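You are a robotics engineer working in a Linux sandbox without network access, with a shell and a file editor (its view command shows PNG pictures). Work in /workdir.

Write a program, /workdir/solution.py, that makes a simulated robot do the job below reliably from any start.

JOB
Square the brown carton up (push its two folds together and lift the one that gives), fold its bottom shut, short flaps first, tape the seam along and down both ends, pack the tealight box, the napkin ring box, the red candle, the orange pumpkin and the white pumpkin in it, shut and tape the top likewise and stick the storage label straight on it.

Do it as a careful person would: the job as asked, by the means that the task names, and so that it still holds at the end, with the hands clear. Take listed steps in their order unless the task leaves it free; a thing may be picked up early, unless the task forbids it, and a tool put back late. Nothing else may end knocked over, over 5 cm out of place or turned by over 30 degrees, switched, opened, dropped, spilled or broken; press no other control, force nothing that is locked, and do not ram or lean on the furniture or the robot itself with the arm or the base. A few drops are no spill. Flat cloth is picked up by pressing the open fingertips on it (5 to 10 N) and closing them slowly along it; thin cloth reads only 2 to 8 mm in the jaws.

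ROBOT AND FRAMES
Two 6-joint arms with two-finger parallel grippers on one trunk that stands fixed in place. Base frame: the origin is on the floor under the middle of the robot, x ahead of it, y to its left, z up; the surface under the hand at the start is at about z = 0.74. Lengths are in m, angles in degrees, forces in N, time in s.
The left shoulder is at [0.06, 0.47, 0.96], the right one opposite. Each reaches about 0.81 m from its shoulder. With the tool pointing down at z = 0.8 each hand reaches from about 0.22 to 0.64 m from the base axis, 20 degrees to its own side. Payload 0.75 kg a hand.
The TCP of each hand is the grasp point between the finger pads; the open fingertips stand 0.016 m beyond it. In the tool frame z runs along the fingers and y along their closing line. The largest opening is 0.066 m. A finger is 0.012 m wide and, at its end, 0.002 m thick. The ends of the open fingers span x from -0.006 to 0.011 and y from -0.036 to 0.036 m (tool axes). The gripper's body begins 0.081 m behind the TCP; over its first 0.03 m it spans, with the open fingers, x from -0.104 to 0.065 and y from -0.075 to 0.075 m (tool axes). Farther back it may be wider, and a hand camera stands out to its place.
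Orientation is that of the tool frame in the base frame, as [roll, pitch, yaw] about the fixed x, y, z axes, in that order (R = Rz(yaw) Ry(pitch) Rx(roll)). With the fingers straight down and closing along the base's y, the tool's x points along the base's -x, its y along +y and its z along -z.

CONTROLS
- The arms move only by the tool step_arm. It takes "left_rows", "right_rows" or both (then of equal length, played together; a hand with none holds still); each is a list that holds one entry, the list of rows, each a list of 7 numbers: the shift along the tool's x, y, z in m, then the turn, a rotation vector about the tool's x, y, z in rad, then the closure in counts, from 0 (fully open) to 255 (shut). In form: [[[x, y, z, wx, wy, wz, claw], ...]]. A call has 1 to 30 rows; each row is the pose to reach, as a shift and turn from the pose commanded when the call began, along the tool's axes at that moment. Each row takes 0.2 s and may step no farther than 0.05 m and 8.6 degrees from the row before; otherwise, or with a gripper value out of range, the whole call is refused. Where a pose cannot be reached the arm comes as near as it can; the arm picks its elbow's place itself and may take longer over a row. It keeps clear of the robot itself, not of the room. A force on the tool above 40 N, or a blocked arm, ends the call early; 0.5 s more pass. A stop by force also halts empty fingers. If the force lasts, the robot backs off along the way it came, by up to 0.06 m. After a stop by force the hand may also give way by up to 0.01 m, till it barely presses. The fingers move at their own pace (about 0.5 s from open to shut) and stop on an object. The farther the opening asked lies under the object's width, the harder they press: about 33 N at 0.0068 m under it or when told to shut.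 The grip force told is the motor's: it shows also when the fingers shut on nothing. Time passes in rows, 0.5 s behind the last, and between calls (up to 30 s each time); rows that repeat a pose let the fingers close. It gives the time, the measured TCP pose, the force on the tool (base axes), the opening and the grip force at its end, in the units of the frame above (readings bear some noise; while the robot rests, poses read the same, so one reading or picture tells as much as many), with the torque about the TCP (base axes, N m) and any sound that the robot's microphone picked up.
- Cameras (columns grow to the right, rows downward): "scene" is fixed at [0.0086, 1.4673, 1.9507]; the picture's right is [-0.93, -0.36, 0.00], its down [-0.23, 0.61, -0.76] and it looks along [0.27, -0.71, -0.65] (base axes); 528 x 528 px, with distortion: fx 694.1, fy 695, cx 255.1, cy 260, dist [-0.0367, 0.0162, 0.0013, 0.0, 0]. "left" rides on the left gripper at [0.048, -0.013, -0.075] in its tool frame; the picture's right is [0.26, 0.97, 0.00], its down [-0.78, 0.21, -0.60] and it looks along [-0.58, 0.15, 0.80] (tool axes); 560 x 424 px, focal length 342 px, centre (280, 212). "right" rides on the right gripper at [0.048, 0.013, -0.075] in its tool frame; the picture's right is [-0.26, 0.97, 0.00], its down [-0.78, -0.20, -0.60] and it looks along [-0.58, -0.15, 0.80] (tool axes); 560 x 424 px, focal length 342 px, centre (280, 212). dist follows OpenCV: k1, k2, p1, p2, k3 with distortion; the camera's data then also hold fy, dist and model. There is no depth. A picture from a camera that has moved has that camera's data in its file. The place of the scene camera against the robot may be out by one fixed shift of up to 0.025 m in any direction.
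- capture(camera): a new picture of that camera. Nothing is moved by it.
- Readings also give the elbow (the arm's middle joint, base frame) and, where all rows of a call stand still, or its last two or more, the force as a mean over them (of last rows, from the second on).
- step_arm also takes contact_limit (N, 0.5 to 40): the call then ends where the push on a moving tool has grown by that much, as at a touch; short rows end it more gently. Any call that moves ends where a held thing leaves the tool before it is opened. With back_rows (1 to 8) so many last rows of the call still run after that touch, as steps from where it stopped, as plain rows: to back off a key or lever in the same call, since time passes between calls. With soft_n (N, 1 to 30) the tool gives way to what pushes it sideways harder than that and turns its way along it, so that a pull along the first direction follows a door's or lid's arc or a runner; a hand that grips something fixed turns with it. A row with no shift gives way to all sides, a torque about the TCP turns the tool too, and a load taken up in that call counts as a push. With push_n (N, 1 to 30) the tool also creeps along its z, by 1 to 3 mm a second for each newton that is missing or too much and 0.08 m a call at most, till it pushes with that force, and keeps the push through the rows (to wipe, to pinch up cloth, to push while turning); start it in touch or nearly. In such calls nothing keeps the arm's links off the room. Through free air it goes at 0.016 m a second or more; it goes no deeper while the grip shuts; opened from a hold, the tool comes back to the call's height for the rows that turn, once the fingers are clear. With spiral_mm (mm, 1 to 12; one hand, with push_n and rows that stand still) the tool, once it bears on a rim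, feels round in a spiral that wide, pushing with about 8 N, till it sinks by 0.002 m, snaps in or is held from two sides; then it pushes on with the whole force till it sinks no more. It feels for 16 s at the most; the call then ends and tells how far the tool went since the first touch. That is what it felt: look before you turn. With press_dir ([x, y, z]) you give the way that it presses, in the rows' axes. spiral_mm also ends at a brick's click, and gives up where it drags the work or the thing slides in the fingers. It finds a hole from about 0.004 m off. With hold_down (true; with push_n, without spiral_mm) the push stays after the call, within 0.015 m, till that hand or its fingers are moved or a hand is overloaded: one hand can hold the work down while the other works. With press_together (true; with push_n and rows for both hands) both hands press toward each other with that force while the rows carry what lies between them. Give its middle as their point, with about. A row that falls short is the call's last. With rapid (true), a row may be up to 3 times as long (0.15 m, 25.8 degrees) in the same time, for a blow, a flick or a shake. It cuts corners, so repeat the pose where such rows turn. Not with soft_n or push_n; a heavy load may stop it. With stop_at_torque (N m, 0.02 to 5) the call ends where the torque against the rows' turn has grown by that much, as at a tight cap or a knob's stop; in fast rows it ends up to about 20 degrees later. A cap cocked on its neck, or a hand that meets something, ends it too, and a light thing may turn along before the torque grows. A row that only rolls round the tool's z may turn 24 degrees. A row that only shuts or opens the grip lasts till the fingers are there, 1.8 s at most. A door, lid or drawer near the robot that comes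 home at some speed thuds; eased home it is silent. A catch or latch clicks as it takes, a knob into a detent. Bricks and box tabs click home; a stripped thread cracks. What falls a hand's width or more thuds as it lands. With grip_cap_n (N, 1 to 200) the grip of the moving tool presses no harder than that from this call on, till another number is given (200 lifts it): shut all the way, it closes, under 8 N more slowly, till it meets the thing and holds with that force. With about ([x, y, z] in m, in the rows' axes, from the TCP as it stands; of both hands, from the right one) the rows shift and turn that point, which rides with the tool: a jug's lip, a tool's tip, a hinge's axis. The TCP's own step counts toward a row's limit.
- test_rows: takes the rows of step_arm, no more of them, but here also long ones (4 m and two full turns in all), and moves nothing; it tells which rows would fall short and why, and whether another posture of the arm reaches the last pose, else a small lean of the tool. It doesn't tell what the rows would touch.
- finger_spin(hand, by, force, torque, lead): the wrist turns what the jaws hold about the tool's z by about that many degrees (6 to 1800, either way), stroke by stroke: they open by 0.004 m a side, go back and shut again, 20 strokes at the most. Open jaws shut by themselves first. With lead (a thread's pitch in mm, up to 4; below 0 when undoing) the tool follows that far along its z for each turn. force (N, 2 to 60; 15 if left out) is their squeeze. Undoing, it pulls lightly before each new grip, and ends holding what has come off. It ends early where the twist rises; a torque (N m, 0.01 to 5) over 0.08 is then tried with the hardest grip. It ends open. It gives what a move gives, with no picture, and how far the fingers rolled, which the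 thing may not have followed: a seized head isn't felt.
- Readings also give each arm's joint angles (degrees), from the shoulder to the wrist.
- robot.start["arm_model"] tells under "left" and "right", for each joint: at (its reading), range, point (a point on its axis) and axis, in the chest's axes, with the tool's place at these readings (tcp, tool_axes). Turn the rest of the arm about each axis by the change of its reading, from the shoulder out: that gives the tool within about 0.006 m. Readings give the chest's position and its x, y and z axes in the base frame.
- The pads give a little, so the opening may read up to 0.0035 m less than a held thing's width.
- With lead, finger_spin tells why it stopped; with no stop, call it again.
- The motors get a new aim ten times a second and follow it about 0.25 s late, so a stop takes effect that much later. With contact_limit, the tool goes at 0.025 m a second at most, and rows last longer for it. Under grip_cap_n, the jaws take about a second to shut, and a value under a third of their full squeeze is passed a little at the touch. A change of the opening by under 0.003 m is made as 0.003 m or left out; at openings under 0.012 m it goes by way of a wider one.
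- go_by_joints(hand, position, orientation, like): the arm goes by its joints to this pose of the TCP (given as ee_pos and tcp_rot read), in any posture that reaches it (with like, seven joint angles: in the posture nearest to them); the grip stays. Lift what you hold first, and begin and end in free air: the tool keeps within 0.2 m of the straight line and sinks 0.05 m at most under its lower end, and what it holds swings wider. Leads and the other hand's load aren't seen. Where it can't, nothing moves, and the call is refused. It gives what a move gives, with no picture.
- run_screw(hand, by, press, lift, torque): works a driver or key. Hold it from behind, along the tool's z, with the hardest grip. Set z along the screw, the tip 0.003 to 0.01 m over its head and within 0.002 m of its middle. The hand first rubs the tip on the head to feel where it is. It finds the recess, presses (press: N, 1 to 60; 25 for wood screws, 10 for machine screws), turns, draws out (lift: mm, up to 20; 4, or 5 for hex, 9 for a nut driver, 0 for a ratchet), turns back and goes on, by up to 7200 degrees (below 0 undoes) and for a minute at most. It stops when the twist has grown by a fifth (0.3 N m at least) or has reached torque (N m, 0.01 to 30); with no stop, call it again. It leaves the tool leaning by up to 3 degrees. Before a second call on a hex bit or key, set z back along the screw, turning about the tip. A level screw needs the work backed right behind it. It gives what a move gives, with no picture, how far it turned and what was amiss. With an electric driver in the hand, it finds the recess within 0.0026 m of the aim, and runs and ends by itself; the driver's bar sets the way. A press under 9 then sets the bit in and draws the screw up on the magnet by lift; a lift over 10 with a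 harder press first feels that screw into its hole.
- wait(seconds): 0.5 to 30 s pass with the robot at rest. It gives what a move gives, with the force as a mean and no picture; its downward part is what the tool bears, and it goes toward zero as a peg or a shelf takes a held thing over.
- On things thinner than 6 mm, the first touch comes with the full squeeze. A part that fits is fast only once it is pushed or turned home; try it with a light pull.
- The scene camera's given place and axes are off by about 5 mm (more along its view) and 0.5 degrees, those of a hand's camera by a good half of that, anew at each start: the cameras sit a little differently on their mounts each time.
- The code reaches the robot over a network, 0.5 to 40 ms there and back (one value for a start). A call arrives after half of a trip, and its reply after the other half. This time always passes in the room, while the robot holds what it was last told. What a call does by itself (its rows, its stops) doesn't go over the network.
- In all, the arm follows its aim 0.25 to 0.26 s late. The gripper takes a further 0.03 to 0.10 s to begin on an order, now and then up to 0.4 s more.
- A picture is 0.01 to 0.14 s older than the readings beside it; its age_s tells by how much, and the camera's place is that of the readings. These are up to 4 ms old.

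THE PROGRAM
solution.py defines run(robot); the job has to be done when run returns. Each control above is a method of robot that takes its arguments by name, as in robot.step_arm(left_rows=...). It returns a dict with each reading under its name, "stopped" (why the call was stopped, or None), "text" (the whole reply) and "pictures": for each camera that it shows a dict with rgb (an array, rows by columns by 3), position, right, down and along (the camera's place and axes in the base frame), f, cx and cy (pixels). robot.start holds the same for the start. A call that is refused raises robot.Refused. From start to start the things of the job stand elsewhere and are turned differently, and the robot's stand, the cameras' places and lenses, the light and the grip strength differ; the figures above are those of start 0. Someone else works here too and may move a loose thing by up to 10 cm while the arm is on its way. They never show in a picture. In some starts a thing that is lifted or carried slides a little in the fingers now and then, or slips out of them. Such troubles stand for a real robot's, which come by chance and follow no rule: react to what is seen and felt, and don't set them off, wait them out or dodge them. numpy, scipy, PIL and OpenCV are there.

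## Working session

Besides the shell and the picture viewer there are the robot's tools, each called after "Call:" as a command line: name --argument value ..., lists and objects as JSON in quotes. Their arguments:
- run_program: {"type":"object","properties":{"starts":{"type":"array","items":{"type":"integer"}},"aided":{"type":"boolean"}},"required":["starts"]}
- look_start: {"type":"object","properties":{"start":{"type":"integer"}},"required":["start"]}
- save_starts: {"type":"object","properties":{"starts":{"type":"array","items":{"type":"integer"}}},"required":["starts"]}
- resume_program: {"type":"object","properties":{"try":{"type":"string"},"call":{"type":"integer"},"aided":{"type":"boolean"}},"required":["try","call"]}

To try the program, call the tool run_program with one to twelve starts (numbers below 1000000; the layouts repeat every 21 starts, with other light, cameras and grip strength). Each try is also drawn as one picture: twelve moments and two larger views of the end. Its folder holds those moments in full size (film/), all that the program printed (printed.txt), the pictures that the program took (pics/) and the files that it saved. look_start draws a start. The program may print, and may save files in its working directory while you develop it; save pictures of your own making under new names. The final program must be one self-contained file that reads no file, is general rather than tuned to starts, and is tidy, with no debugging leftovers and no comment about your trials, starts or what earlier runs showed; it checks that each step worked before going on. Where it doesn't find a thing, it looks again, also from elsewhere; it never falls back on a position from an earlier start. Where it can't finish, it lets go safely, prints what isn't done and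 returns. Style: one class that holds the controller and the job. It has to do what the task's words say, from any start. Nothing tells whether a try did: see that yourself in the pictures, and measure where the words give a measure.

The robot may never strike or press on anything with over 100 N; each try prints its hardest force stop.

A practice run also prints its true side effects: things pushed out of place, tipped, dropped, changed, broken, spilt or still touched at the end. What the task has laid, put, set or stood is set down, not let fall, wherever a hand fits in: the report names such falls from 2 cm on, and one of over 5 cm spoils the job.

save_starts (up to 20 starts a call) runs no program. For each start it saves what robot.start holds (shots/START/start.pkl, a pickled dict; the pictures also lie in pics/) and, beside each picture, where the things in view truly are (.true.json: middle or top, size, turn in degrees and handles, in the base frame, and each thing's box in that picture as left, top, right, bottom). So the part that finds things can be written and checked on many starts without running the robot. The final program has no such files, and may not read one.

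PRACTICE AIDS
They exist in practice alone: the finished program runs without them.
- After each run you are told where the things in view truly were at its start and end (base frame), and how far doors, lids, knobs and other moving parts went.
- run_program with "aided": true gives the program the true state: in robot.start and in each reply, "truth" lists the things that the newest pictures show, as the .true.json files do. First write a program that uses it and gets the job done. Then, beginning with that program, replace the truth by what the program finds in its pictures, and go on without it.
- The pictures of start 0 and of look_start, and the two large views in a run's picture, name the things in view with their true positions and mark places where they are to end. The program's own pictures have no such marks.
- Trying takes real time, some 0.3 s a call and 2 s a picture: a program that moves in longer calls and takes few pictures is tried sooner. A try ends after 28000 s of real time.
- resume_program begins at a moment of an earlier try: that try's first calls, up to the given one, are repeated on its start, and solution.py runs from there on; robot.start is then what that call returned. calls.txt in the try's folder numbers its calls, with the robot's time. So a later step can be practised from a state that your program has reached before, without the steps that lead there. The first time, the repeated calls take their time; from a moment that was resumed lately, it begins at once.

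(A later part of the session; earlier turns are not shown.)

```bash
cd /workdir && cat src/15_plan.py src/35_things.py src/90_job.py; cat dev/h.py dev/go.py
```

```text
    # ---------------------------------------------------------------- planning moves

    def room(self, *without):
        """Solids of the furniture, the loose things and the carton, but for those named."""
        solids = [] if "table" in without else [block(np.eye(4), [0, -1, 0], [1.2, 1, TABLE])]
        solids += self.fixtures
        for name, frame in self.things.items():
            if name not in without:
                solids += thing_solids(name, frame)
        return solids + ([] if "carton" in without or not self.carton else carton_solids(self.carton))

    def margin(self, hand, q, solids, width=0.066):
        """How far an arm, its hand and what it holds keep from solids in a posture."""
        arm = self.arms[hand]
        joints, tool = arm_chain(hand, q + arm.offsets)[0], self.tool_at(hand, q)
        points = [apply(tool, HAND_POINTS), apply(tool, finger_points(width))]
        if arm.holds:
            points += [apply(frame, block_points(-half, half, 0.025) if len(half) == 3 else lathe([half, half * [1, -1]]))
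                       for frame, half in thing_solids(arm.holds, tool @ arm.grip)]
        upper_arm = pose((joints[1] + joints[2]) / 2, aim(joints[2] - joints[1], X + Y)), np.array([0.05, 0.15])
        return min(clearance(np.vstack(points), [*solids, upper_arm]), clearance(np.linspace(joints[2], joints[3], 12), solids, 0.085) - 0.035)

    def route(self, hand, target):
        """Postures by way of which an arm gets to a target posture clear of everything."""
        ends = np.array([self.arms[hand].goal, target])
        behind = block(pose([0.69, 0.1, TABLE], turn(Y, 38)), [0, -0.45, 0.12], [0.2, 0.45, 0.45])
        groups = [self.room(), self.arm_solids(OTHER[hand]), [behind]]
        margins = np.array([[self.margin(hand, q, solids) for q in ends] for solids in groups])

        def is_clear(q):
            gain = 0.04 * 0.995 ** tried * np.linalg.norm((ends - q) * [1, 1, 1, 0.3, 0.3, 0.1], axis=1)
            return all(self.margin(hand, q, solids) > min(0.03, *(near + gain)) - 0.004 for solids, near in zip(groups, margins))

        def drawn_back(q):
            up, back = self.dice.uniform(0, (0.12, 0.07))
            return nearest_posture(hand, pose(up * Z) @ arm_chain(hand, q)[2] @ pose(-back * Z), q)[0]

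        for tried in range(600):
            pulls = self.dice.uniform(0, min(1.0, 0.15 + tried / 30), (2, 1)) * [self.dice.uniform(), 1, 1, 0, 0, 0]
            outer = np.array([drawn_back(q) for q in ends]) if tried % 2 else ends
            vias = outer + pulls * (np.radians([5, -25, 80, 0, 0, 0]) - outer) + self.dice.normal(0, min(0.4, tried / 150), (2, 6))
            route = [outer[0], *vias, outer[1], target] if tried % 2 else [*vias, target] if tried else [target]
            if all(in_range(q, 0.01) and q[2] > 0.25 for q in route) and all(map(is_clear, self.dice.permutation(stages([ends[0], *route], 0.4)))):
                if tried > 30: self.say("route", hand, tried, margins.ravel())
                return route
        raise Unfinished(f"the {hand} arm finds no free way")

    def travel(self, hand, q):
        self.swing(**{hand: self.route(hand, q)})

    def follow(self, hand, q, path):
        """Postures along a path of poses, beginning with q at the first; None if the arm cannot follow."""
        try:
            return self.track({hand: q}, {hand: path}, 0.15, 50, 0.03)[hand]
        except Unfinished:
            return None

    def best(self, hand, path_of, options, solids, width=0.066, enough=0.015):
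        """The option whose path a hand can follow with most room, the earlier ones being preferred.

        Gives the option, the posture to begin in and the room; None if there is no path to follow.
        """
        best, top = None, -np.inf
        for rank, option in enumerate(options):
            liking = -0.005 * rank / len(options)
            if top > enough + liking - 1e-4:
                break
            path = path_of(*option)
            if not all(self.postures(hand, tool) for tool in path):
                continue
            for q in self.postures(hand, path[0]):
                chain = self.follow(hand, q, path)
                if chain:
                    room = min(self.margin(hand, step, solids, width) for step in chain)
                    straight = max(0, 0.3 - min(abs(step[4]) for step in chain))
                    merit = min(room, enough) + liking - straight / 40 - 1e-6 * np.abs(q - self.arms[hand].goal).sum()
                    if merit > top:
                        best, top = SimpleNamespace(option=option, path=path, posture=q, room=room), merit
        return best

    def can(self, *choices):
        """Whether there is room for the best of some choices."""
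        found = self.best(*choices)
        return found is not None and found.room > -0.004

    def plan(self, hand, path_of, options=((),), solids=(), width=0.066):
        """Like best, where the job cannot go on without a path."""
        found = self.best(hand, path_of, options, solids, width)
        if found is None or found.room < -0.012:
            raise Unfinished(f"the {hand} hand has no {'room' if found else 'reach'} for its {path_of.__name__}")
        self.say("plan", hand, path_of.__name__, [o for o in found.option if np.ndim(o) < 2], round(found.room * 1e3))
        return found

    def begin(self, hand, path_of, options=((),), solids=(), width=0.066):
        """Plan a path and bring the hand to its beginning."""
        found = self.plan(hand, path_of, options, solids, width)
        self.travel(hand, found.posture)
        return found

    def rest(self, *hands):
        for hand in hands:
            self.travel(hand, np.radians(REST))

    def aim_camera(self, hand, target, bearing=0, slope=55, distance=0.35):
        """Bring a hand's camera to face a target, from a bearing beside the way to its shoulder."""
        arm = self.arms[hand]
        home = unit((SHOULDER[hand] - target) * [1, 1, 0])
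        solids = self.room() + self.arm_solids(OTHER[hand])
        choices = []
        for aside, lower, farther, roll in itertools.product((0, -20, 20, -40, 40), (0, -12, 12), (0, 0.06), range(0, 360, 45)):
            way = turn(Z, bearing + aside) @ turn(np.cross(home, Z), slope - lower) @ home
            tool = pose(target + (distance + farther) * way, aim(-way, home) @ turn(Z, roll)) @ inverse(arm.mount)
            choices += [(np.abs(q - arm.goal).sum() + abs(aside) / 8 + abs(lower) / 6 + 30 * farther, q)
                        for q in self.postures(hand, tool, 0.1)]
        for _, q in sorted(choices, key=lambda choice: choice[0]):
            if self.margin(hand, q, solids) > 0.035:
                return self.travel(hand, q)
        raise Unfinished(f"the {hand} camera cannot be brought to face {np.round(target, 2)}")

    def view_of(self, hand, target, *where):
        self.aim_camera(hand, target, *where)
        self.pause(0.5)
        return self.look(hand)

    # ---------------------------------------------------------------- taking things

    def resting(self, name, frame):
        """Where a thing comes to rest under a frame: on the table, or on the carton's floor."""
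        frame = pose([*frame[:2, 3], TABLE + REST_HEIGHT[name]], aim(Z, frame[:3, 1]))
        return pose(FLOOR * self.inside(frame) * Z) @ frame

    def recognise(self, name, views, near=None, within=0.13):
        """Note where a thing lies, if the views show it clearly."""
        frame, match = self.spot(name, views, near, within)
        frame, quality = self.fit_thing(name, views, self.resting(name, frame))
        self.report_thing(name, frame, match, quality)
        if match > LEAST_MATCH.get(name, 0.4) and quality > 0.25:
            self.things[name] = frame
            return True
        return False

    def locate(self, hand, name):
        """Look for a thing where it was last seen, then from other sides, then all over the table."""
        last = self.things.get(name)
        views = []
        for where in ((0, 62, 0.3), (35, 55, 0.38), (-35, 55, 0.38)) if last is not None else ():
            views.append(self.view_of(hand, apply(last, SHAPES[name][-1][1].mean(0)), *where))
            if self.recognise(name, views, last):
                return
        self.rest(OTHER[hand])
        views = [self.view_of(hand, np.array([x, -SIDE[hand] * y, TABLE]), 0, 62, 0.4)
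                 for x, y in ((0.35, 0.45), (0.58, 0.42), (0.58, 0.15), (0.35, 0.15))]
        if not self.recognise(name, views):
            raise Unfinished(f"the {name} is not to be seen")

    def come_to(self, hand, name, approach):
        """Find a thing and approach it, again if it has moved meanwhile; gives the plan that approach() made."""
        for _ in range(3):
            self.locate(hand, name)
            plan = approach()
            self.settle(hand)
            frame, quality = self.fit_thing(name, [self.look(hand)], self.things[name])
            self.report_thing(name, frame, 0, quality)
            if quality > 0.25 and gap(frame, self.things[name])[0] < 0.008:
                return plan
        raise Unfinished(f"the {name} does not stay where it is seen")

    def grasp(self, hand, name, force):
        """Shut a hand on a thing."""
        arm, widths = self.arms[hand], HELD_WIDTH.get(name, ITEM_WIDTH)
        self.claw(6, force, **{hand: SHUT})
        self.say("grasp", name, arm.width, self.reply[f"{hand}_finger_force"])
        if not widths[0] < arm.width < widths[1]:
            self.claw(**{hand: OPEN})
            raise Unfinished(f"the fingers miss the {name}")
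        arm.holds, arm.grip = name, inverse(self.tool(hand)) @ self.things.pop(name)

    def release(self, hand, width=0.066):
        """Open a hand, and note where what it held now lies."""
        arm = self.arms[hand]
        self.things[arm.holds] = self.resting(arm.holds, self.tool(hand) @ arm.grip)
        arm.holds, arm.load, arm.point = None, None, TIP * Z
        self.claw(3, 200, **{hand: closure(width)})

    def set_down(self, hand):
        """Lay what a hand holds on a free part of the table."""
        arm = self.arms[hand]

        def lower(x, y, yaw):
            place = pose([x, -SIDE[hand] * y, TABLE + 0.023], turn(Z, yaw) @ turn(Y, 55 * (arm.holds == LABEL)))
            return [pose(height * Z) @ place @ inverse(arm.grip) for height in (0.1, 0.03 * (arm.holds == LABEL))]

        spots = itertools.product((0.45, 0.37, 0.53), (0.35, 0.45, 0.25, 0.15), range(0, 360, 45))
        path = self.begin(hand, lower, list(spots), self.room("table")).path
        self.move(0.06, **{hand: path[1]})
        self.release(hand)
        self.move(**{hand: path[0]})

    # ---------------------------------------------------------------- the job

    def take_stock(self, views=None):
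        """Calibrate the arms and find everything on the table."""
        views = views or self.survey()
        self.balance_colours(views)
        self.table_edge = self.find_table_edge(views)
        carton, quality = self.fit_carton(views, lying_carton(self.spot_flat_carton(views), 2), 0.004, 1, 0, 0)
        self.report_carton(carton, quality, [])
        self.carton, self.things = carton, {}
        for name in [name for name in (GUN, LABEL, *ITEMS) if not self.recognise(name, views)]:
            self.locate("left" if name in ITEMS else "right", name)
        self.fixtures.append(block(self.things[LABEL], [-0.034, -0.061, -0.075], [0.086, 0.061, 0]))

    def seal(self):
        """Tape the seam, put the gun back and check the tape."""
        if not self.taped:
            self.tape_seam()
        if self.gun_place is not None:
            if not self.arms["right"].holds:
                self.fetch_gun()
            self.return_gun()
        self.check_tape()

    def back_off(self, hand):
        """Draw a hand away from whatever it is close to."""
        arm = self.arms[hand]
        solids = self.room() + self.arm_solids(OTHER[hand])
        for _ in range(3):
            if self.margin(hand, arm.goal, solids, arm.width) > 0.02:
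                return
            ways = [-self.goal(hand)[:3, 2], *[unit(way) for way in itertools.product((0, -1, 1), (0, -1, 1), (1, 0)) if any(way)]]
            chains = [self.follow(hand, arm.goal, [self.shifted(hand, far * way) for far in np.linspace(0.008, 0.048, 6)]) for way in ways]
            self.play({hand: max(filter(None, chains), default=[arm.goal],
                                 key=lambda chain: sum(self.margin(hand, q, solids, arm.width) for q in chain))})

    def recover(self):
        """After a trouble: stop pushing, note what has left the hands, and bring them to rest."""
        self.relax()
        self.pause(3)
        for hand, arm in self.arms.items():
            if arm.holds and arm.width < HELD_WIDTH.get(arm.holds, ITEM_WIDTH)[0]:
                self.release(hand)
            elif not arm.holds and arm.claw == SHUT:
                self.claw(3, 200, **{hand: closure(0.03)})
        for hand in HANDS:
            self.back_off(hand)
        self.rest("left")
        self.draw_in_gun()
        self.rest("right")
        self.troubled = True

    def attempt(self, step, *details):
        """Do a step, beginning it anew after a trouble; tell whether it got done."""
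        for again in range(TRIES):
            try:
                if again:
                    self.recover()
                step(*details)
                self.troubled = False
                return True
            except (Unfinished, self.robot.Refused) as trouble:
                self.complain(trouble)
        return False

    def complain(self, trouble):
        print(f"Trouble: {trouble}.")

    def let_go(self):
        """Set down what the hands still hold, and bring them to rest."""
        self.recover()
        if self.arms["right"].holds == GUN:
            self.return_gun()
        for hand, arm in self.arms.items():
            if arm.holds:
                self.set_down(hand)
        self.rest(*HANDS)

    def work(self):
        def shut(end):
            return [(f"fold the {end}'s short flaps", self.fold_short_flaps), (f"fold the {end}'s long flaps", self.fold_long_flaps),
                    (f"tape the {end} and put the gun back", self.seal)]

        steps = [("find the things", self.take_stock), ("clear the way", self.clear_way), ("square the carton up", self.square_up),
                 ("stand it bottom up", self.stand_up), *shut("bottom"), ("lay it down", self.lay_down), ("set it upright", self.set_upright),
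                 *[(f"pack the {name}", self.pack, name) for name in ITEMS], *shut("top"), ("stick the label on", self.stick_label),
                 ("bring the hands clear", self.rest, *HANDS)]
        while steps and self.attempt(*steps[0][1:]):
            steps.pop(0)
        if steps:
            self.attempt(self.let_go)
            print("Not done: " + "; ".join(step[0] for step in steps) + ".")
        else:
            print("The carton is packed, taped and labelled.")


def run(robot):
    CartonPacker(robot).work()
import sys, os, pickle, time
sys.path.insert(0,'/workdir/dev')
from job import *
np.set_printoptions(precision=4,suppress=True,linewidth=200)
DRY=[]
class Proxy:
    def __init__(s,r): s.r=r; s.n=0; s.start=r.start; s.Refused=r.Refused; s.T={}; s.fresh=set(); s.up(r.start)
    def up(s,x):
        s.fresh=set()
        for t in x.get('truth',[]) or []:
            n=t['name'].replace('brown carton ',''); s.T[n]=t; s.fresh.add(n)
    def __getattr__(s,k):
        f=getattr(s.r,k)
        def g(**a):
            x=f(**a); s.n+=1; s.up(x)
            extra=[l for l in x['text'].split('\n') if not l.startswith(('time:','left_','right_','chest','taken','stops so far','stopped in','heard: rip')) and 'joints allow' not in l]
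            if x.get('stopped') or extra: [print(f'[{s.n}] !! {k}',x.get('stopped'),extra,file=f,flush=True) for f in (open('log.txt','a'),)]
            return x
        return g
class Dev(CartonPacker):
    def __init__(self,robot,state=None):
        if state is None: super().__init__(Proxy(robot))
        else:
            d=pickle.load(open(state if state[0]=='/' else '/workdir/runs/'+state+'.pkl','rb')); n=d.pop('_n'); T=d.pop('_T')
            self.__dict__.update(d); self.robot=Proxy(robot); self.robot.n=n; self.robot.T={**T,**self.robot.T}; self.heard=''
            fresh=CartonPacker(robot) if 'left_joint angles' in robot.start else None
            for h in HANDS:
                for k,v in fresh.arms[h].__dict__.items(): self.arms[h].__dict__.setdefault(k,v)
            for k,v in fresh.__dict__.items(): self.__dict__.setdefault(k,v)
            if 'time' in robot.start: print('resumed',n,self.reply['time'],robot.start['time'])
        os.makedirs('v',exist_ok=True)
    def say(self,*a): print(f'[{self.robot.n} {self.reply["time"]:.0f}s]',*[round(float(x),4) if isinstance(x,(float,np.floating)) else x for x in a],flush=True,file=open('log.txt','a'))
    def note(self,reply):
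        super().note(reply)
        with open('log.pk','ab') as f: pickle.dump({h:(self.robot.n,reply['time'],a.sent,a.read,a.goal,a.push,np.array(reply[h+'_force']),np.array(reply[h+'_moment']),a.width) for h,a in self.arms.items()},f)
        return reply
    def mark(self,name):
        self.note(self.robot.wait(seconds=0.5))
        d={k:v for k,v in self.__dict__.items() if k!='robot'}; d['_n']=self.robot.n; d['_T']=self.robot.T
        pickle.dump(d,open(name+'.pkl','wb')); self.say('MARK',name)
    def look(self,hand,tag=''):
        v=super().look(hand); v.truth={k:self.robot.T[k] for k in self.robot.fresh}; v.tools={h:self.tool(h) for h in HANDS}; v.n=self.robot.n
        pickle.dump(v,open(f'v/{self.robot.n:04d}_{hand}{tag}.pkl','wb')); cv2.imwrite(f'v/{self.robot.n:04d}_{hand}{tag}.jpg',v.rgb[...,::-1])
        return v
    def report_carton(self,c,q,views):
        T=self.robot.T; e=''
        if 'left wall' in T and 'right wall' in T:
            B=true_box(self,0); e='err %s y%.1f'%(((c.frame-B)[:3,3]*1e3).round(),(np.degrees(np.arctan2(-c.frame[0,1],c.frame[1,1])-np.arctan2(B[1,0],B[0,0]))+90)%180-90)
        self.say('carton q%.2f'%q,e,'skew %.1f'%c.skew,c.upper.round()); self.st('',''); pickle.dump((self.carton,c,[v.n for v in views]),open(f'v/{self.robot.n:04d}.fit','wb'))
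        for v in views: cv2.imwrite(f'v/{v.n:04d}_fit.jpg',draw(v,carton_solids(c)))
    def report_thing(self,name,frame,match,q):
        t=self.robot.T.get({GUN:'red tape gun',LABEL:'storage label'}.get(name,name)); e=''
        if t: e=((frame[:3,3]-np.array(t['handles'][0] if name==GUN else t['centre']))*1e3).round(),'y%.0f'%((np.degrees(np.arctan2(frame[1,0],frame[0,0]))-t['yaw']+45)%90-45)
        self.say('see',name,'m%.2f q%.2f'%(match,q),*e)
    def report_gun(self,frame=None,q=0,views=(),tag=''):
        arm=self.arms['right']; G=self.tool('right')@arm.grip; g=self.robot.T.get('red tape gun'); B=self.carton.frame
        if frame is not None:
            D=inverse(G)@frame; self.say('gun fit q%.2f'%q,(D[:3,3]*1e3).round(),np.degrees(rotvec(D[:3,:3])).round(1)); G=frame
            for v in views:
                im=np.ascontiguousarray(v.rgb[...,::-1]); im[~v.clear]//=2
                for _,p in SHAPES[GUN]+[(0,lathe([(.012,-.025),(.012,.025)],ROLLER[:2]))]: cv2.polylines(im,[cv2.convexHull(project(v,apply(G,p))[0].round().astype(np.int32))],True,(255,255,0))
                cv2.imwrite(f'v/{v.n:04d}_fit.jpg',im)
        e=''
        if g:
            hd=np.array(g['handles'][0]); d=G[:3,:3].T@(np.array(g['centre'])-hd); T=self.robot.T
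            sw=np.cross(unit([.0934,.017,0]),unit(d)); ro=hd+G[:3,:3]@cv2.Rodrigues(sw)[0]@[.237,-.032,0]
            e='true',(apply(inverse(true_box(self,0)),ro)*1e3).round().astype(int),'sw',np.degrees(sw[1:]).round().astype(int)
        self.say(tag,(apply(inverse(B)@G,ROLLER)*1e3).round().astype(int),*e,'w%.1f F%d q2 %.1f'%(arm.width*1e3,np.linalg.norm(arm.force),np.degrees(arm.asked-arm.read)[1]),self.heard.replace('heard: ',''))
    def report_label(self,tag,q=0,frame=None,views=()):
        if not views: self.snap()
        t=self.robot.T.get('storage label'); arm=self.arms['right']; e=''
        if t:
            F=self.tool('right')@arm.grip if arm.holds and tag!='laid' else self.carton.frame@pose(.058*Z,turn(Z,90))
            e=(apply(inverse(F),t['centre'])*1e3).round(),'tilt',t['tilt'],'y%.0f'%((t['yaw']-np.degrees(np.arctan2(F[1,1],F[0,1]))+45)%90-45)
        if frame is not None: D=inverse(F)@frame if t else frame; e=(*e,'fit',(D[:3,3]*1e3).round(),np.degrees(rotvec(D[:3,:3])).round(1))
        for v in views:
            im=np.ascontiguousarray(v.rgb[...,::-1]); cv2.polylines(im,[cv2.convexHull(project(v,apply(frame,SHAPES[LABEL][0][1]))[0].round().astype(np.int32))],True,(255,0,0)); cv2.imwrite(f'v/{v.n:04d}_fit.jpg',im)
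        self.say('label',tag,'q%.2f'%q,*e)
    def attempt(self,step,*d):
        self.stepname=step.__name__+''.join('_'+x.split()[0] for x in d[:1] if x not in HANDS)
        while os.path.exists(self.stepname+'.pkl'): self.stepname+='2'
        self.say('STEP',self.stepname)
        if step.__name__=='let_go' and not getattr(self,'LETGO',0): return
        ok=super().attempt(step,*d)
        if ok: self.done=getattr(self,'done',0)+1; self.mark(self.stepname)
        return ok
    def complain(self,t):
        import traceback
        self.nt=getattr(self,'nt',0)+1; self.say('TROUBLE',self.nt,self.stepname,str(t)[:130],'@',' '.join(f'{f.name}:{f.lineno}' for f in traceback.extract_tb(t.__traceback__)[1:]))
        self.snap('_trouble'); self.mark(f'trouble{self.nt}')
    def go_on(self,most=99):
        """work() without the steps already done"""
        A,k=self.attempt,[0]; d0=getattr(self,'done',0)
        def att(*a):
            k[0]+=1
            return True if k[0]<=d0 or k[0]>d0+most else A(*a)
        type(self).attempt,old=(lambda s,*a:att(*a)),type(self).attempt
        self.work()
    def snap(self,tag=''):
        p=self.robot.capture(camera='scene')['pictures']['scene']; cv2.imwrite(f'v/{self.robot.n:04d}_scene{tag}.jpg',p['rgb'][...,::-1])
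    def st(self,tag='',hands='lr'):
        T=self.robot.T; F=self.robot.fresh
        a=' '.join(''.join(w[0] for w in n.split())+f'={T[n]["now"]:.1f}' for n in sorted(F) if 'now' in T[n] and abs(T[n]['now'])>0.6 and not('bottom' in n and abs(T[n]['now']-90)<.6) and n!='back wall' and not(n=='left wall' and 'right wall' in F))
        c=T['brown carton'] if 'brown carton' in F else None
        self.say(tag,a,'C(%d %d %d y%d t%d)'%(*np.round(np.array(c['centre'])*1e3),c['yaw'],c['tilt']) if c else '',*['|%s e%d,%d,%d F%.1f,%.1f,%.0f w%.1f'%(h[0],*np.round((self.tool(h)-self.goal(h))[:3,3]*1e3),*self.felt(h),self.arms[h].width*1e3) for h in HANDS if h[0] in hands])

def readlog(run):
    out=[]
    with open(f'/workdir/runs/{run}/log.pk','rb') as f:
        while True:
            try: out.append(pickle.load(f))
            except EOFError: return out
def true_box(J,off=(-0.001,0.005,0)):
    T=J.robot.T; l,r=np.array(T['left wall']['centre']),np.array(T['right wall']['centre']); d=l-r
    return pose((l+r)/2+off,turn(Z,np.degrees(np.arctan2(-d[0],d[1]))))

def draw(v,solids):
    im=np.ascontiguousarray(v.rgb[...,::-1]); im[~v.clear]//=2
    P=np.vstack([apply(f,corners(-h,h)) for f,h in solids]); l,t=along_lines(P,np.vstack([BLOCK_EDGES+k for k in range(0,len(P),8)]),.006)
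    S=P[l[:,0]]*(1-t)+P[l[:,1]]*t
    for c,r in project(v,S[~hidden(v.frame[:3,3],S,solids)])[0].round().astype(int):
        if 0<=c<560 and 0<=r<424: im[r,c]=(255,255,0)
    return im
"""go.py STATE step step ...  -> writes solution.py"""
import sys,build; build.write()
st=sys.argv[1]; steps=sys.argv[2:]
open('/workdir/solution.py','w').write(f'''import sys; sys.path.insert(0,'/workdir/dev')
from h import *
def run(robot):
    J=Dev(robot{'' if st=='-' else ','+repr(st)})
    for s in {steps!r}:
        exec(s if '.' in s else 'J.'+s+('' if '(' in s else '()'))
        if '.' not in s: J.mark(s.split('(')[0]+('2' if os.path.exists(s.split('(')[0]+'.pkl') else ''))
''')
```

```bash
cd /workdir && ls runs | sed -n 1,40p | tr '\n' ' '; for r in 015 016 017 018 019 020; do d=$(ls -d runs/${r}_*); echo "== $d"; ls $d | tr '\n' ' '; echo; cut -c1-170 $d/printed.txt | head -14; done
```

```text
002_start5 003_start5 004_start1 004_start15 004_start5 005_start5 006_start5 007_start5 008_start5 009_start5 010_start5 011_start5 012_start5 013_start5 014_start5 015_start5 016_start5 017_start5 018_start5 019_start5 020_start5 021_start5 022_start5 023_start5 024_start5 025_start5 026_start5 027_start5 028_start5 029_start5 030_start5 031_start5 032_start5 033_start5 034_start5 035_start5 036_start5 037_start5 038_start0 038_start13 == runs/015_start5
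calls.txt film film.png log.pk pics printed.txt solution.py v 
resumed 39 48.0 48.0
the right hand cannot reach [ 0.562 -0.461  0.86 ]
the right hand cannot reach [ 0.591 -0.459  0.86 ]
[{'name': 'red tape gun', 'centre': [0.429, -0.456, 0.769], 'size': [0.307, 0.125, 0.058], 'yaw': 10.0, 'tilt': 0, 'foot_top_z': [0.74, 0.798], 'handles': [[0.34, -0.489,
== runs/016_start5
calls.txt film film.png printed.txt solution.py v 
resumed 39 48.0 48.0
Traceback (most recent call last):
  File "solution.py", line 9, in run
    go(right=pose([0,0,0.1])@G@H,left=lf([0.04,0.06,0.12],0))
    ~~^^^^^^^^^^^^^^^^^^^^^^^^^^^^^^^^^^^^^^^^^^^^^^^^^^^^^^^
  File "solution.py", line 5, in go
    def go(**k): J.swing(**{h:J.posture(h,T,np.radians(SURVEY[0])) for h,T in k.items()})
                              ~~~~~~~~~^^^^^^^^^^^^^^^^^^^^^^^^^^^
  File "/workdir/dev/job.py", line 238, in posture
    raise Unfinished(f"the {hand} hand cannot reach {np.round(tool[:3, 3], 3)}")
== runs/017_start5
calls.txt film film.png hang.pkl laid.pkl log.pk pics printed.txt solution.py v 
resumed 39 48.0 48.0
[43 56s] grip lw=2.0 C(450 -15 742 y-90 t0) |l e1,0,3 F-1.1,1.4,7 w65.9 |r e-1,-1,0 F0.1,-0.2,9 w21.7
[45 59s] up lw=2.0 C(450 -15 742 y-90 t0) |l e1,0,3 F-1.1,1.5,8 w65.9 |r e-1,-1,-4 F0.2,-0.1,-9 w21.7
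{'name': 'red tape gun', 'centre': [0.408, -0.459, 0.954], 'size': [0.307, 0.125, 0.058], 'yaw': 10.0, 'tilt': 61, 'foot_top_z': [0.806, 1.102], 'handles': [[0.366, -0.48
[  48.1665    3.0005  131.5841 -126.2248   62.7847  -47.2064]
[50 64s] hang lw=2.0 C(450 -15 742 y-90 t0) |l e1,0,3 F-1.0,1.3,8 w65.9 |r e0,-1,1 F-1.0,-0.2,-2 w21.7
{'name': 'red tape gun', 'centre': [0.51, -0.287, 1.01], 'size': [0.307, 0.125, 0.058], 'yaw': -6.0, 'tilt': 147, 'foot_top_z': [0.896, 1.125], 'handles': [[0.43, -0.261,
[51 65s] MARK hang
[53 67s] 0.025 rw=2.0 C(450 -15 742 y-90 t0) |r e0,-2,1 F-0.2,0.0,-2 w21.7
[54 68s] 0.02 rw=2.0 C(450 -15 742 y-90 t0) |r e-1,-1,1 F-0.3,0.1,-1 w21.7
[55 69s] 0.016 rw=2.0 C(450 -15 742 y-90 t0) |r e0,-2,1 F-0.4,0.0,-1 w21.7
[56 70s] -0.23 rw=2.0 C(450 -15 742 y-90 t0) |r e1,-1,1 F2.7,1.0,-3 w21.7
[57 71s] -0.2 rw=2.0 C(450 -15 742 y-90 t0) |r e0,-1,1 F1.4,0.7,-2 w21.7
[58 73s] -0.17 rw=2.0 C(450 -15 742 y-90 t0) |r e0,-2,2 F1.4,0.7,-2 w21.7
== runs/018_start5
calls.txt film film.png log.pk pics printed.txt solution.py v 
resumed 39 48.0 48.0
0 0.058 0.008 1 [0.756, 0.817] [[0.337, -0.486, 0.787]] 0.0217 [-1.2928 -0.0867 -8.6631]
0 0.058 -0.002 5 [0.739, 0.825] [[0.338, -0.486, 0.791]] 0.0218 [ -0.4332  -0.1617 -10.6314]
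0 0.055 -0.01 6 [0.738, 0.83] [[0.341, -0.488, 0.794]] 0.0202 [-1.0269  0.2832 -9.3318]
Traceback (most recent call last):
  File "solution.py", line 11, in run
    if not J.move(right=G@H,exact=True,speed=0.08): break
           ~~~~~~^^^^^^^^^^^^^^^^^^^^^^^^^^^^^^^^^
  File "/workdir/dev/job.py", line 313, in move
    done = self.play(self.track(paths, speed, spin), pushes)
== runs/019_start5
calls.txt film film.png log.pk pics printed.txt solution.py v 
resumed 39 48.0 48.0
0 0.058 0.003 2 2 [0.75, 0.817] [0.749, 0.817] [[0.335, -0.486, 0.786]] 0.0217 -11.99975569556572
0 0.058 0.014 0 1 [0.755, 0.816] [0.756, 0.817] [[0.334, -0.488, 0.787]] 0.0217 -9.144747331655037
0 0.04 0.008 5 5 [0.739, 0.824] [0.739, 0.824] [[0.334, -0.489, 0.789]] 0.0217 -9.59011444898959
0 0.04 0.014 4 5 [0.739, 0.821] [0.739, 0.823] [[0.332, -0.489, 0.788]] 0.0217 -10.518542788692026
0 0.02 0.008 4 5 [0.739, 0.821] [0.739, 0.822] [[0.333, -0.489, 0.788]] 0.0217 -10.287571457147736
0 0.02 0.014 4 4 [0.739, 0.821] [0.739, 0.821] [[0.332, -0.488, 0.787]] 0.0217 -10.576647161156151
0 0.0 0.008 4 4 [0.739, 0.821] [0.739, 0.821] [[0.332, -0.489, 0.787]] 0.0217 -12.329597942976182
20 0.04 0.008 4 4 [0.742, 0.822] [0.741, 0.822] [[0.328, -0.486, 0.788]] 0.0217 -24.79531077219757
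20 0.02 0.008 5 5 [0.739, 0.824] [0.739, 0.824] [[0.33, -0.487, 0.789]] 0.0217 -8.55655201434217
48 0.06 0.004 4 3 [0.747, 0.824] [0.748, 0.825] [[0.328, -0.489, 0.78]] 0.0217 -6.545915247389464
48 0.04 0.004 2 2 [0.748, 0.819] [0.748, 0.818] [[0.326, -0.487, 0.78]] 0.0217 -4.805116129616421
48 0.02 0.004 4 4 [0.739, 0.82] [0.739, 0.821] [[0.325, -0.49, 0.787]] 0.0217 -3.8434821821785325
48 0.0 0.004 4 4 [0.738, 0.82] [0.738, 0.821] [[0.325, -0.488, 0.786]] 0.0217 -24.20136192195731
== runs/020_start5
calls.txt film film.png hang.pkl laid.pkl log.pk pics printed.txt solution.py v 
resumed 39 48.0 48.0
[43 57s] grip lw=2.0 C(451 -17 742 y-90 t0) |l e2,-3,9 F-1.8,2.5,9 w65.9 |r e-1,-1,-1 F0.0,-0.2,8 w21.7
[46 59s] up lw=2.0 C(452 -17 742 y-90 t0) |l e2,-3,9 F-2.2,3.1,11 w65.9 |r e-3,1,-3 F-0.5,0.3,-5 w21.7
{'name': 'red tape gun', 'centre': [0.385, -0.453, 0.915], 'size': [0.307, 0.125, 0.058], 'yaw': 10.0, 'tilt': 11, 'foot_top_z': [0.857, 0.973], 'handles': [[0.297, -0.48
[  49.7048    4.2125  134.8769 -126.7293   66.1311  -43.6208]
[50 63s] hang rw=2.0  |l e2,-3,9 F-2.2,3.1,11 w65.9 |r e1,1,0 F-0.1,0.4,-2 w21.7
{'name': 'red tape gun', 'centre': [0.451, -0.289, 0.991], 'size': [0.307, 0.125, 0.058], 'yaw': -85.0, 'tilt': 91, 'foot_top_z': [0.828, 1.154], 'handles': [[0.45, -0.25
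[51 64s] MARK hang
[53 66s] 0.025 rw=2.0  |r e1,1,-2 F-0.3,0.1,-0 w21.7
[54 68s] 0.02 rw=2.0  |r e2,3,3 F-0.7,-0.2,1 w21.7
[55 68s] 0.016 rw=2.0  |r e3,3,7 F-1.4,-0.7,1 w21.7
[56 69s] -0.23 rw=2.0  |r e5,3,7 F0.9,-0.3,1 w21.7
[57 71s] -0.2 rw=2.0  |r e5,3,7 F0.3,-0.4,1 w21.7
[58 72s] -0.17 rw=2.0  |r e4,2,7 F0.8,-0.1,2 w21.7
```

```bash
cd /workdir && cat dev/x_tape.py dev/x_t1.py; sed -n 1,200p runs/073_start0/log.txt | cut -c1-110 | sed 's/  */ /g' | tail -n 62; for k in 0 1 2 3 4 5; do grep -h "grasp red tape" runs/072_start$k/log.txt | head -1; done
```

```text
top = CREASE[0] + CARD / 2
over, beside = top + ROLLER_RADIUS, HALF[1] + CARD / 2 + ROLLER_RADIUS
arm=J.arms['right']
def prep(first=-75,last=55):
    J.fetch_gun(); J.measure_gun(); J.see_carton(("left", "left"), skew=0.5, flaps=(5, 1, 5, 1)); box=J.carton.frame
    def roll(): return [J.at_roller(*s) for s in ((-beside - 0.025, 0.03, 0), (-beside, 0.01, first), (-beside, over, first), (-0.1, over, 0), (0, over, 0), (0.11, over, 0),(beside + 0.005, top, last), (beside, 0.01, last))]
    def bear(): return [box @ at_tip([0, .06, top + z], turn(Z, 90) @ turn(Y, 40) @ aim(-Z, -Y)) for z in (0.072, 0.005)]
    J.begin('right',roll); J.arms["left"].claw, J.arms["left"].point = OPEN, TIP * Z
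    p=J.begin('left',bear).path; J.move(exact=True,left=p[0]); J.move(.03,left=p[1]); J.press(left=-10*Z)
    J.set_roller(-beside, 0.03, 0, Y, 0.015, learn=True); J.mark('held')
def ramp(y,z,lean,way,forces):
    J.heard=''; J.set_roller(y,z,lean,way); J.report_gun(tag='set')
    for f in forces:
        J.heard=''; J.press(right=f*J.carton.frame[:3,:3]@way); J.report_gun(tag=f)
exec(open('/workdir/dev/x_tape.py').read())
prep()
ramp(-beside,.016,-75,Y,(2.4,2.8,3.2,3.6,4,4.4,4.8))
for z in (.011,.006,.001,-.004,.046,.031,.036,.026,.021,.041,.051,.056): ramp(-beside,z,-75,Y,(3,3.7,4.5))
[179 340s] carton q0.58 err [ 9. -2. 2.] y0.1 skew -2.4 [53. 89. 55. 89.]
[179 340s] bbf=52.1 fbf=53.3 lbf=88.9 rbf=88.9 rw=87.8 C(321 -67 881 y-54 t90)
[179 340s] plan right roll [] 50
[181 351s] plan left bear [] 50
[192 364s] learn [ -2 -132 27] true [ 1 -138 23] sw [1 0] w21.6 F7 q2 -1.8 
[193 365s] MARK held
[197 373s] set [ 0 -131 19] true [ 1 -135 19] sw [1 0] w21.6 F11 q2 -2.3 
[198 374s] 2.4 [ 0 -131 19] true [ 1 -135 17] sw [1 1] w21.6 F11 q2 -2.3 
[199 375s] 2.8 [ 0 -131 19] true [ 3 -134 18] sw [2 1] w21.6 F10 q2 -2.3 
[200 376s] 3.2 [ 0 -131 19] true [ 3 -134 20] sw [2 0] w21.6 F11 q2 -2.3 rip
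[201 377s] 3.6 [ 0 -131 19] true [ 3 -134 20] sw [2 0] w21.6 F12 q2 -2.3 
[202 378s] 4 [ 1 -131 19] true [ 3 -134 20] sw [1 0] w21.6 F13 q2 -2.2 
[203 379s] 4.4 [ 0 -131 19] true [ 2 -135 19] sw [1 0] w21.6 F12 q2 -2.2 
[204 381s] 4.8 [ 1 -131 19] true [ 1 -134 18] sw [1 1] w21.6 F12 q2 -2.2 
[207 383s] set [ 0 -130 13] true [ 1 -134 12] sw [1 1] w21.6 F12 q2 -2.3 
[208 384s] 3 [ 0 -130 14] true [ 1 -134 12] sw [1 1] w21.6 F12 q2 -2.3 rip
[209 386s] 3.7 [ 1 -131 14] true [ 3 -134 14] sw [2 0] w21.6 F12 q2 -2.3 
[210 387s] 4.5 [ 1 -131 14] true [ 3 -134 14] sw [1 0] w21.6 F12 q2 -2.3 
[213 389s] set [ 1 -130 8] true [ 2 -133 8] sw [1 0] w21.6 F11 q2 -2.4 
[214 390s] 3 [ 1 -130 9] true [ 1 -133 9] sw [1 0] w21.6 F11 q2 -2.3 
[215 391s] 3.7 [ 1 -130 9] true [ 3 -133 9] sw [2 1] w21.6 F12 q2 -2.3 
[216 393s] 4.5 [ 1 -130 9] true [ 3 -133 9] sw [2 1] w21.6 F13 q2 -2.3 
[219 395s] set [ 0 -130 3] true [ 1 -134 3] sw [1 1] w21.6 F11 q2 -2.4 
[220 396s] 3 [ 1 -130 4] true [ 1 -134 2] sw [1 1] w21.6 F12 q2 -2.3 
[221 397s] 3.7 [ 1 -130 4] true [ 1 -134 4] sw [1 0] w21.6 F13 q2 -2.3 
[222 398s] 4.5 [ 1 -130 4] true [ 1 -134 4] sw [1 0] w21.6 F12 q2 -2.3 
[225 401s] set [ 0 -130 -2] true [ 1 -134 -3] sw [1 1] w21.6 F11 q2 -2.5 
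[226 402s] 3 [ 0 -130 -2] true [ 1 -134 -3] sw [1 1] w21.6 F12 q2 -2.4 
[227 403s] 3.7 [ 0 -130 -2] true [ 1 -134 -3] sw [1 1] w21.6 F11 q2 -2.4 
[228 405s] 4.5 [ 1 -130 -2] true [ 1 -135 -4] sw [1 1] w21.6 F11 q2 -2.3 
[231 408s] set [ 0 -129 47] true [ 1 -134 46] sw [2 1] w21.6 F11 q2 -2.3 
[232 409s] 3 [ 0 -129 48] true [ 1 -134 47] sw [1 1] w21.6 F10 q2 -2.3 rip
[233 410s] 3.7 [ 0 -129 48] true [ 1 -134 47] sw [1 1] w21.6 F11 q2 -2.3 
[234 411s] 4.5 [ 1 -130 48] true [ 1 -134 47] sw [1 1] w21.6 F13 q2 -2.3 
[237 414s] set [ 0 -130 34] true [ 1 -134 32] sw [2 1] w21.6 F11 q2 -2.4 rip
[238 415s] 3 [ 0 -130 34] true [ 1 -134 33] sw [1 1] w21.6 F10 q2 -2.3 
[239 416s] 3.7 [ 0 -130 34] true [ 1 -134 33] sw [1 1] w21.6 F12 q2 -2.3 
[240 418s] 4.5 [ 1 -130 34] true [ 1 -135 32] sw [1 1] w21.6 F13 q2 -2.2 
[246 423s] set [ -1 -129 35] true [ -1 -134 32] sw [1 1] w21.6 F11 q2 -2.3 
[247 424s] 3 [ -1 -129 35] true [ 1 -134 33] sw [2 1] w21.6 F11 q2 -2.3 
[248 425s] 3.7 [ -1 -129 35] true [ 1 -134 33] sw [2 1] w21.6 F11 q2 -2.3 
[249 426s] 4.5 [ 0 -129 35] true [ 1 -134 35] sw [1 0] w21.6 F12 q2 -2.3 
[253 429s] set [ 0 -129 27] true [ 1 -135 25] sw [2 1] w21.6 F11 q2 -2.4 
[254 430s] 3 [ 0 -129 27] true [ 1 -134 27] sw [1 0] w21.6 F11 q2 -2.4 
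[255 432s] 3.7 [ 0 -129 27] true [ 1 -134 27] sw [1 0] w21.6 F12 q2 -2.3 
[256 433s] 4.5 [ 0 -129 27] true [ 1 -135 26] sw [1 1] w21.6 F11 q2 -2.3 
[259 435s] set [ -1 -129 22] true [ 1 -135 21] sw [2 1] w21.6 F12 q2 -2.3 
[260 436s] 3 [ 0 -129 22] true [ 1 -135 21] sw [1 1] w21.6 F10 q2 -2.3 
[261 438s] 3.7 [ 0 -129 22] true [ 1 -135 21] sw [1 1] w21.6 F12 q2 -2.3 
[262 439s] 4.5 [ 1 -129 22] true [ 1 -134 22] sw [1 1] w21.6 F11 q2 -2.3 
[266 442s] set [ -1 -129 42] true [ -1 -135 40] sw [1 1] w21.6 F10 q2 -2.5 
[267 443s] 3 [ 0 -129 42] true [ 0 -135 40] sw [1 1] w21.6 F13 q2 -2.3 rip
[268 444s] 3.7 [ 0 -129 42] true [ 0 -135 41] sw [1 1] w21.6 F11 q2 -2.3 
[269 446s] 4.5 [ 0 -129 43] true [ 0 -134 42] sw [1 0] w21.6 F12 q2 -2.3 
[272 448s] set [ -1 -129 52] true [ -2 -134 51] sw [1 1] w21.6 F11 q2 -2.2 
[273 449s] 3 [ 0 -128 54] true [ -1 -134 54] sw [1 0] w21.6 F9 q2 -2.2 
[274 450s] 3.7 [ 0 -128 54] true [ 1 -134 54] sw [2 0] w21.6 F11 q2 -2.2 
[275 452s] 4.5 [ -1 -124 61] true [ -1 -130 60] sw [1 0] w21.6 F8 q2 -2.1 rip
[279 455s] set [ 0 -124 60] true [ -1 -130 58] sw [1 1] w21.6 F10 q2 -2.3 
[280 456s] 3 [ 1 -124 60] true [ 1 -130 60] sw [1 0] w21.6 F9 q2 -2.2 
[281 457s] 3.7 [ -1 -118 67] true [ -2 -123 67] sw [1 0] w21.6 F8 q2 -2.0 
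[282 458s] 4.5 [ -2 -104 68] true [ -1 -110 68] sw [2 0] w21.6 F7 q2 -2.0 
```

```bash
cd /workdir && cat dev/sim.py dev/s.sh; grep -h "grasp tape\|grasp .*gun" runs/072_start*/log.txt | cut -c1-80; grep -h "plan right roll\|gun fit" runs/072_start*/log.txt | cut -c1-100
```

```text
"""kinematic run of job steps with ideal perception: sim.py [-v] layouts... ; STEPS env = comma list"""
import sys,os,io,contextlib,traceback; sys.path.insert(0,'/workdir/dev')
from views import *
class Fake:
    class Refused(Exception): pass
    def __init__(s): s.start=pickle.load(open('/workdir/shots/5/start.pkl','rb')); s.t=0; s.n=0
    def rep(s):
        s.n+=1; d=dict(time=s.t,stopped=None,text='heard: rip snap')
        for k,a in s.J.arms.items():
            T=arm_chain(k,a.goal)[2]
            d.update({k+'_ee_pos':T[:3,3],k+'_tcp_rot':Rotation.from_matrix(T[:3,:3]).as_euler('xyz',degrees=True),k+'_joint angles':np.degrees(np.insert(a.goal,2,0)),k+'_width':max(0.066*(1-a.claw/255),getattr(s.J,'fake_width',0) if a.claw==255 else 0),k+'_force':np.zeros(3),k+'_finger_force':0})
        return d
    def step_arm(s,**k):
        for n,r in k.items():
            if n.endswith('_rows') and n!='back_rows':
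                r=np.array(r[0]); P=[np.eye(4)]+[small_motion(x[:3],x[3:6]) for x in r]; m=len(r)
                g=np.array([gap(a,b) for a,b in zip(P,P[1:])]).max(0)
                assert g[0]<.15 and g[1]<25.8,g
        s.t+=0.2*m+.5; return s.rep()
    def wait(s,seconds): s.t+=seconds; return s.rep()
    def go_by_joints(s,**k): return s.rep()
class Sim(CartonPacker):
    def __init__(s,L):
        R=Fake(); R.J=s; super().__init__(R); s.worst={}
        for h in HANDS: s.jump(h,np.radians(SURVEY[0]))
        s.table_edge=L['edge']; s.carton=lying_carton(L['flat'],2); s.things={k:L[k] for k in SHAPES}
        s.fixtures.append(block(s.things[LABEL], [-0.034, -0.061, -0.075], [0.086, 0.061, 0])); s.gun_home=L[GUN]
    def say(s,*a):
        print(*[round(float(x),3) if isinstance(x,(float,np.floating)) else x for x in a])
        if a[0]=='plan' and a[4]<4: s.worst[a[2]]=min(a[4],s.worst.get(a[2],99))
        if a[0]=='work place': s.worst['wp']='%.2f,%.2f,%d'%a[1:4]
    def st(s,*a): pass
    def see_carton(s,hands=HANDS,**k):
        for h,b in zip(hands,(-35,25)): s.aim_camera(h,s.carton.frame[:3,3]+.02*Z,b,50,.37)
        return []
    def look(s,h): return None
    def play(s,tracks,*a,**k):
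        super().play(tracks,*a,**k)
        m=s.margin('left',s.arms['left'].goal,s.arm_solids('right'),s.arms['left'].width)
        if m<.004: print('ARMS',round(m*1e3)); s.worst['arms_'+s.step]=min(round(m*1e3),s.worst.get('arms_'+s.step,99))
exec(open('/workdir/dev/sim_stubs.py').read())
def layout(n):
    f=f'/workdir/dev/cal/layout{n}.pkl'
    if not os.path.exists(f):
        J,V,T=cal([r for r in RUNS if r.endswith(f'start{n}')][0]); L={k:true_frame(T,k) for k in list(SHAPES)+['flat']}; L[GUN]=L[GUN]@pose(-.006*X); L['edge']=J.find_table_edge(V); pickle.dump(L,open(f,'wb'))
    return pickle.load(open(f,'rb'))
def one(n):
    out=io.StringIO(); t=time.time(); J=Sim(layout(n)); res='ok'
    with contextlib.redirect_stdout(out):
        try:
            for J.step in os.environ.get('STEPS',ALL).split(';'): print('##',J.step); eval('J.'+J.step+('' if '(' in J.step else '()'))
        except Unfinished as e: res=f'FAIL {J.step}: {e}'; traceback.print_exc(-3,file=out)
    return (out.getvalue() if '-v' in sys.argv else '')+f'{n} {res} t={J.robot.t:.0f} calls={J.robot.n} cpu={time.time()-t:.0f} {J.worst}'
if __name__=='__main__':
    from multiprocessing import Pool
    for r in Pool(2).imap(one,[int(a) for a in sys.argv[1:] if a[0]!='-'] or [int(r.split('start')[1]) for r in RUNS]): print(r)
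#!/bin/bash
# s.sh 'regex of plan names' [layouts]   (env STEPS)
p=$1; shift
OMP_NUM_THREADS=1 python3 /workdir/dev/sim.py -v "$@" 2>&1| grep -E "^plan \w+ ($p)|^route| ok |FAIL|ARMS|Error|job.py.*line.*ZZZ" | tr '\n' ';' | sed 's/plan //g; s/right //g; s/left //g; s/np.float64//g; s/, /,/g; s/};/}\n/g'
[164 306s] grasp tape gun 0.0218 33.3
[193 344s] grasp tape gun 0.0227 28.0
[178 333s] grasp tape gun 0.0218 30.8
[183 334s] grasp tape gun 0.0229 32.6
[175 316s] grasp tape gun 0.0221 20.7
[181 334s] grasp tape gun 0.0217 28.9
[536 1000s] grasp tape gun 0.0217 29.3
[173 332s] gun fit q0.38 [ 1. -1. -5.] [-0.7  0.   0.3]
[179 341s] plan right roll [-40, 60] 50
[202 366s] gun fit q0.05 [0. 0. 9.] [ 0.4 -3.5 -0.6]
[216 394s] gun fit q0.05 [-3.  0. 18.] [ 0.3 12.7 -0.1]
[230 422s] gun fit q0.06 [-4.  1. 17.] [ 0.4 11.5 -0.2]
[244 451s] gun fit q0.07 [-4. -0. 17.] [-0.1 11.8 -0.4]
[187 359s] gun fit q0.46 [-4. -1. -7.] [ 0.1 -0.6 -0. ]
[193 369s] plan right roll [-40, 60] 50
[302 536s] gun fit q0.05 [ 7.  0. -8.] [ -0.  -16.7   0. ]
[318 576s] gun fit q0.15 [-0. -0. 10.] [-1.4 27.5  0.6]
[334 617s] gun fit q0.15 [-0. -1. 11.] [-1.8 28.3  0.1]
[192 355s] gun fit q0.44 [-2. -0. -6.] [-0.   2.3 -0.4]
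[198 365s] plan right roll [-40, 60] 50
[264 467s] gun fit q0.09 [-1.  1.  9.] [ 0.4 19.9  0.1]
[278 498s] gun fit q0.09 [ 3.  1. 15.] [ 0.  23.3  0. ]
[292 530s] gun fit q0.09 [ 1.  0. 12.] [-0.3 21.3  0. ]
[184 342s] gun fit q0.37 [ 8. -2. 21.] [-0.2 22.3  0. ]
[190 350s] plan right roll [-40, 40] 50
[250 444s] gun fit q0.23 [ 2. -3. 23.] [ 0.6 23.3 -0.4]
[264 472s] gun fit q0.23 [ 2. -3. 22.] [ 0.4 21.9 -0.6]
[278 501s] gun fit q0.22 [ 3. -2. 23.] [ 0.8 23.  -0.4]
[191 361s] gun fit q0.44 [ 0. -1.  4.] [0.2 3.9 0.6]
[197 371s] plan right roll [-40, 60] 50
[545 1026s] gun fit q0.46 [-0. -1.  1.] [-1.   0.3 -0.7]
[551 1034s] plan right roll [-40, 50] 24
[659 1201s] gun fit q0.27 [-3.  1. -1.] [0.9 2.2 0.3]
[665 1210s] plan right roll [-40, 50] 26
[781 1396s] gun fit q0.31 [3. 1. 8.] [1.2 4.5 0.2]
[787 1404s] plan right roll [-40, 55] 15
[867 1540s] gun fit q0.27 [-2.  2. 12.] [-1.  23.7  0.6]
[873 1548s] plan right roll [-40, 40] 19
```

View /workdir/start0/pics/000_scene.png

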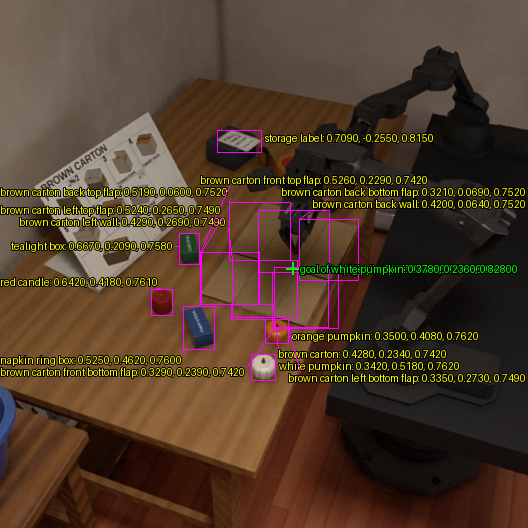

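```bash
cd /workdir && cat dev/sim_stubs.py | cut -c1-220; cat dev/ed.py; sed -n '/def fit_thing/,/^    def spot_flat/p' src/30_see.py
```

```text
ALL='clear_way;square_up;stand_up;fold_short_flaps;fold_long_flaps;seal;lay_down;set_upright;rest("right");pack_all;fold_short_flaps;fold_long_flaps;seal;stick_label'
def feel(s,way,most,*hands): s.move(**{h:s.shifted(h,way*most*.4) for h in hands})
Sim.feel=feel
Sim.report_thing=Sim.report_gun=lambda *a,**k:0
Sim.spot=lambda s,name,views,near=None,*a:(near,2)
Sim.fit_thing=lambda s,name,views,frame,*a:(frame,.6)
def grasp(s,hand,name,force): s.fake_width=np.mean(HELD_WIDTH.get(name,ITEM_WIDTH))+.001; CartonPacker.grasp(s,hand,name,force)
Sim.check_tape=lambda s:setattr(s,"taped",False)
Sim.grasp=grasp
Sim.fake_width=.003
Sim.report_carton=lambda *a:0
Sim.fit_carton=lambda s,v,c,*a,**k:(c,.6)
def upright(s): s.carton=carton_at(s.work_place()@pose(.058*Z),lower=(90,)*4); s.rest('right')
def pack_all(s):
    for n in ITEMS: s.pack(n)
Sim.upright=upright; Sim.pack_all=pack_all
Sim.report_label=lambda *a:0
Sim.fit_thing=lambda s,name,views,frame,*a:(frame,.4)
def closed(s):
    s.upright(); s.carton.upper[:]=90
    for n in ITEMS: s.things.pop(n)
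Sim.closed=closed
if os.environ.get('WP'):
    WP=[float(v) for v in os.environ['WP'].split(',')]
    Sim.work_place=lambda s:pose([*WP[:2],TABLE],turn(Z,WP[2]))
Sim.look=lambda s,h:SimpleNamespace(rgb=1)
def sub(f,a,b):
    f='/workdir/'+(f if '/' in f else 'src/'+[n for n in __import__('os').listdir('/workdir/src') if n.startswith(f)][0])
    s=open(f).read(); assert s.count(a)==1,(f,a,s.count(a)); open(f,'w').write(s.replace(a,b))
def between(f,a,b,new):
    """replace from the start of a up to (not including) b; b None = end"""
    f='/workdir/'+(f if '/' in f else 'src/'+[n for n in __import__('os').listdir('/workdir/src') if n.startswith(f)][0])
    s=open(f).read(); assert s.count(a)==1,(f,a,s.count(a)); i=s.index(a); j=s.index(b,i+1) if b else len(s); open(f,'w').write(s[:i]+new+s[j:])
    def fit_thing(self, name, views, frame, spread=(0.006, 0.006, 0.0015, 0, 0, 0.08)):
        """Shift and turn a thing's frame till its outline fits the views; also tell how well it does."""
        def placed(values):
            return frame @ small_motion(values[:3], values[3:] * (name not in ROUND))

        def vertices(values):
            return apply(placed(values), np.vstack([points for _, points in SHAPES[name]]))

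        def outlines(view, values):
            first, points = 0, vertices(values)
            for colours, part in SHAPES[name]:
                pixels = project(view, points[first:first + len(part)])[0].astype(np.float32)
                ring = first + cv2.convexHull(pixels, returnPoints=False)[:, 0]
                first += len(part)
                yield *along_lines(points, np.column_stack([ring, np.roll(ring, -1)]), 0.004), colours

        values, quality = self.fit_edges(views, vertices, outlines, spread)
        return placed(values), quality

    def fit_carton(self, views, carton, shift=0.012, yaw=4, skew=3, flaps=5):
        """Adjust a state of the carton to the views, by about these amounts; also tell how well it fits."""
        def changed(values):
            frame = pose(carton.frame[:3, 3] + values[:3], turn(Z, values[3]) @ carton.frame[:3, :3])
            return carton_at(frame, carton.skew + values[4], carton.upper + values[5:], carton.lower)

        def vertices(values):
            return np.vstack([apply(frame, corners(-half, half)) for frame, half in carton_solids(changed(values))])

        def outlines(view, values):
            points = vertices(values)
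            lines, shares = along_lines(points, np.vstack([BLOCK_EDGES + k for k in range(0, len(points), 8)]), 0.012)
            spots = points[lines[:, 0]] * (1 - shares) + points[lines[:, 1]] * shares
            shown = ~hidden(view.frame[:3, 3], spots, carton_solids(changed(values)))
            yield lines[shown], shares[shown], None

        values, quality = self.fit_edges(views, vertices, outlines, [shift, shift, 0.002, yaw, skew, *np.ones(4) * flaps])
        return changed(values), quality

    def find_table_edge(self, views):
        """The x at which the table begins."""
        wood, places = self.top_view(views, pose([0.28, 0, TABLE]), (0.14, 0.55), 0.003, lambda view: self.tint(view, "wood"))
        share = wood[..., 0].mean(0)
        return places[0, np.cumsum(share - 0.55).argmin(), 0]

    def spot_flat_carton(self, views):
```

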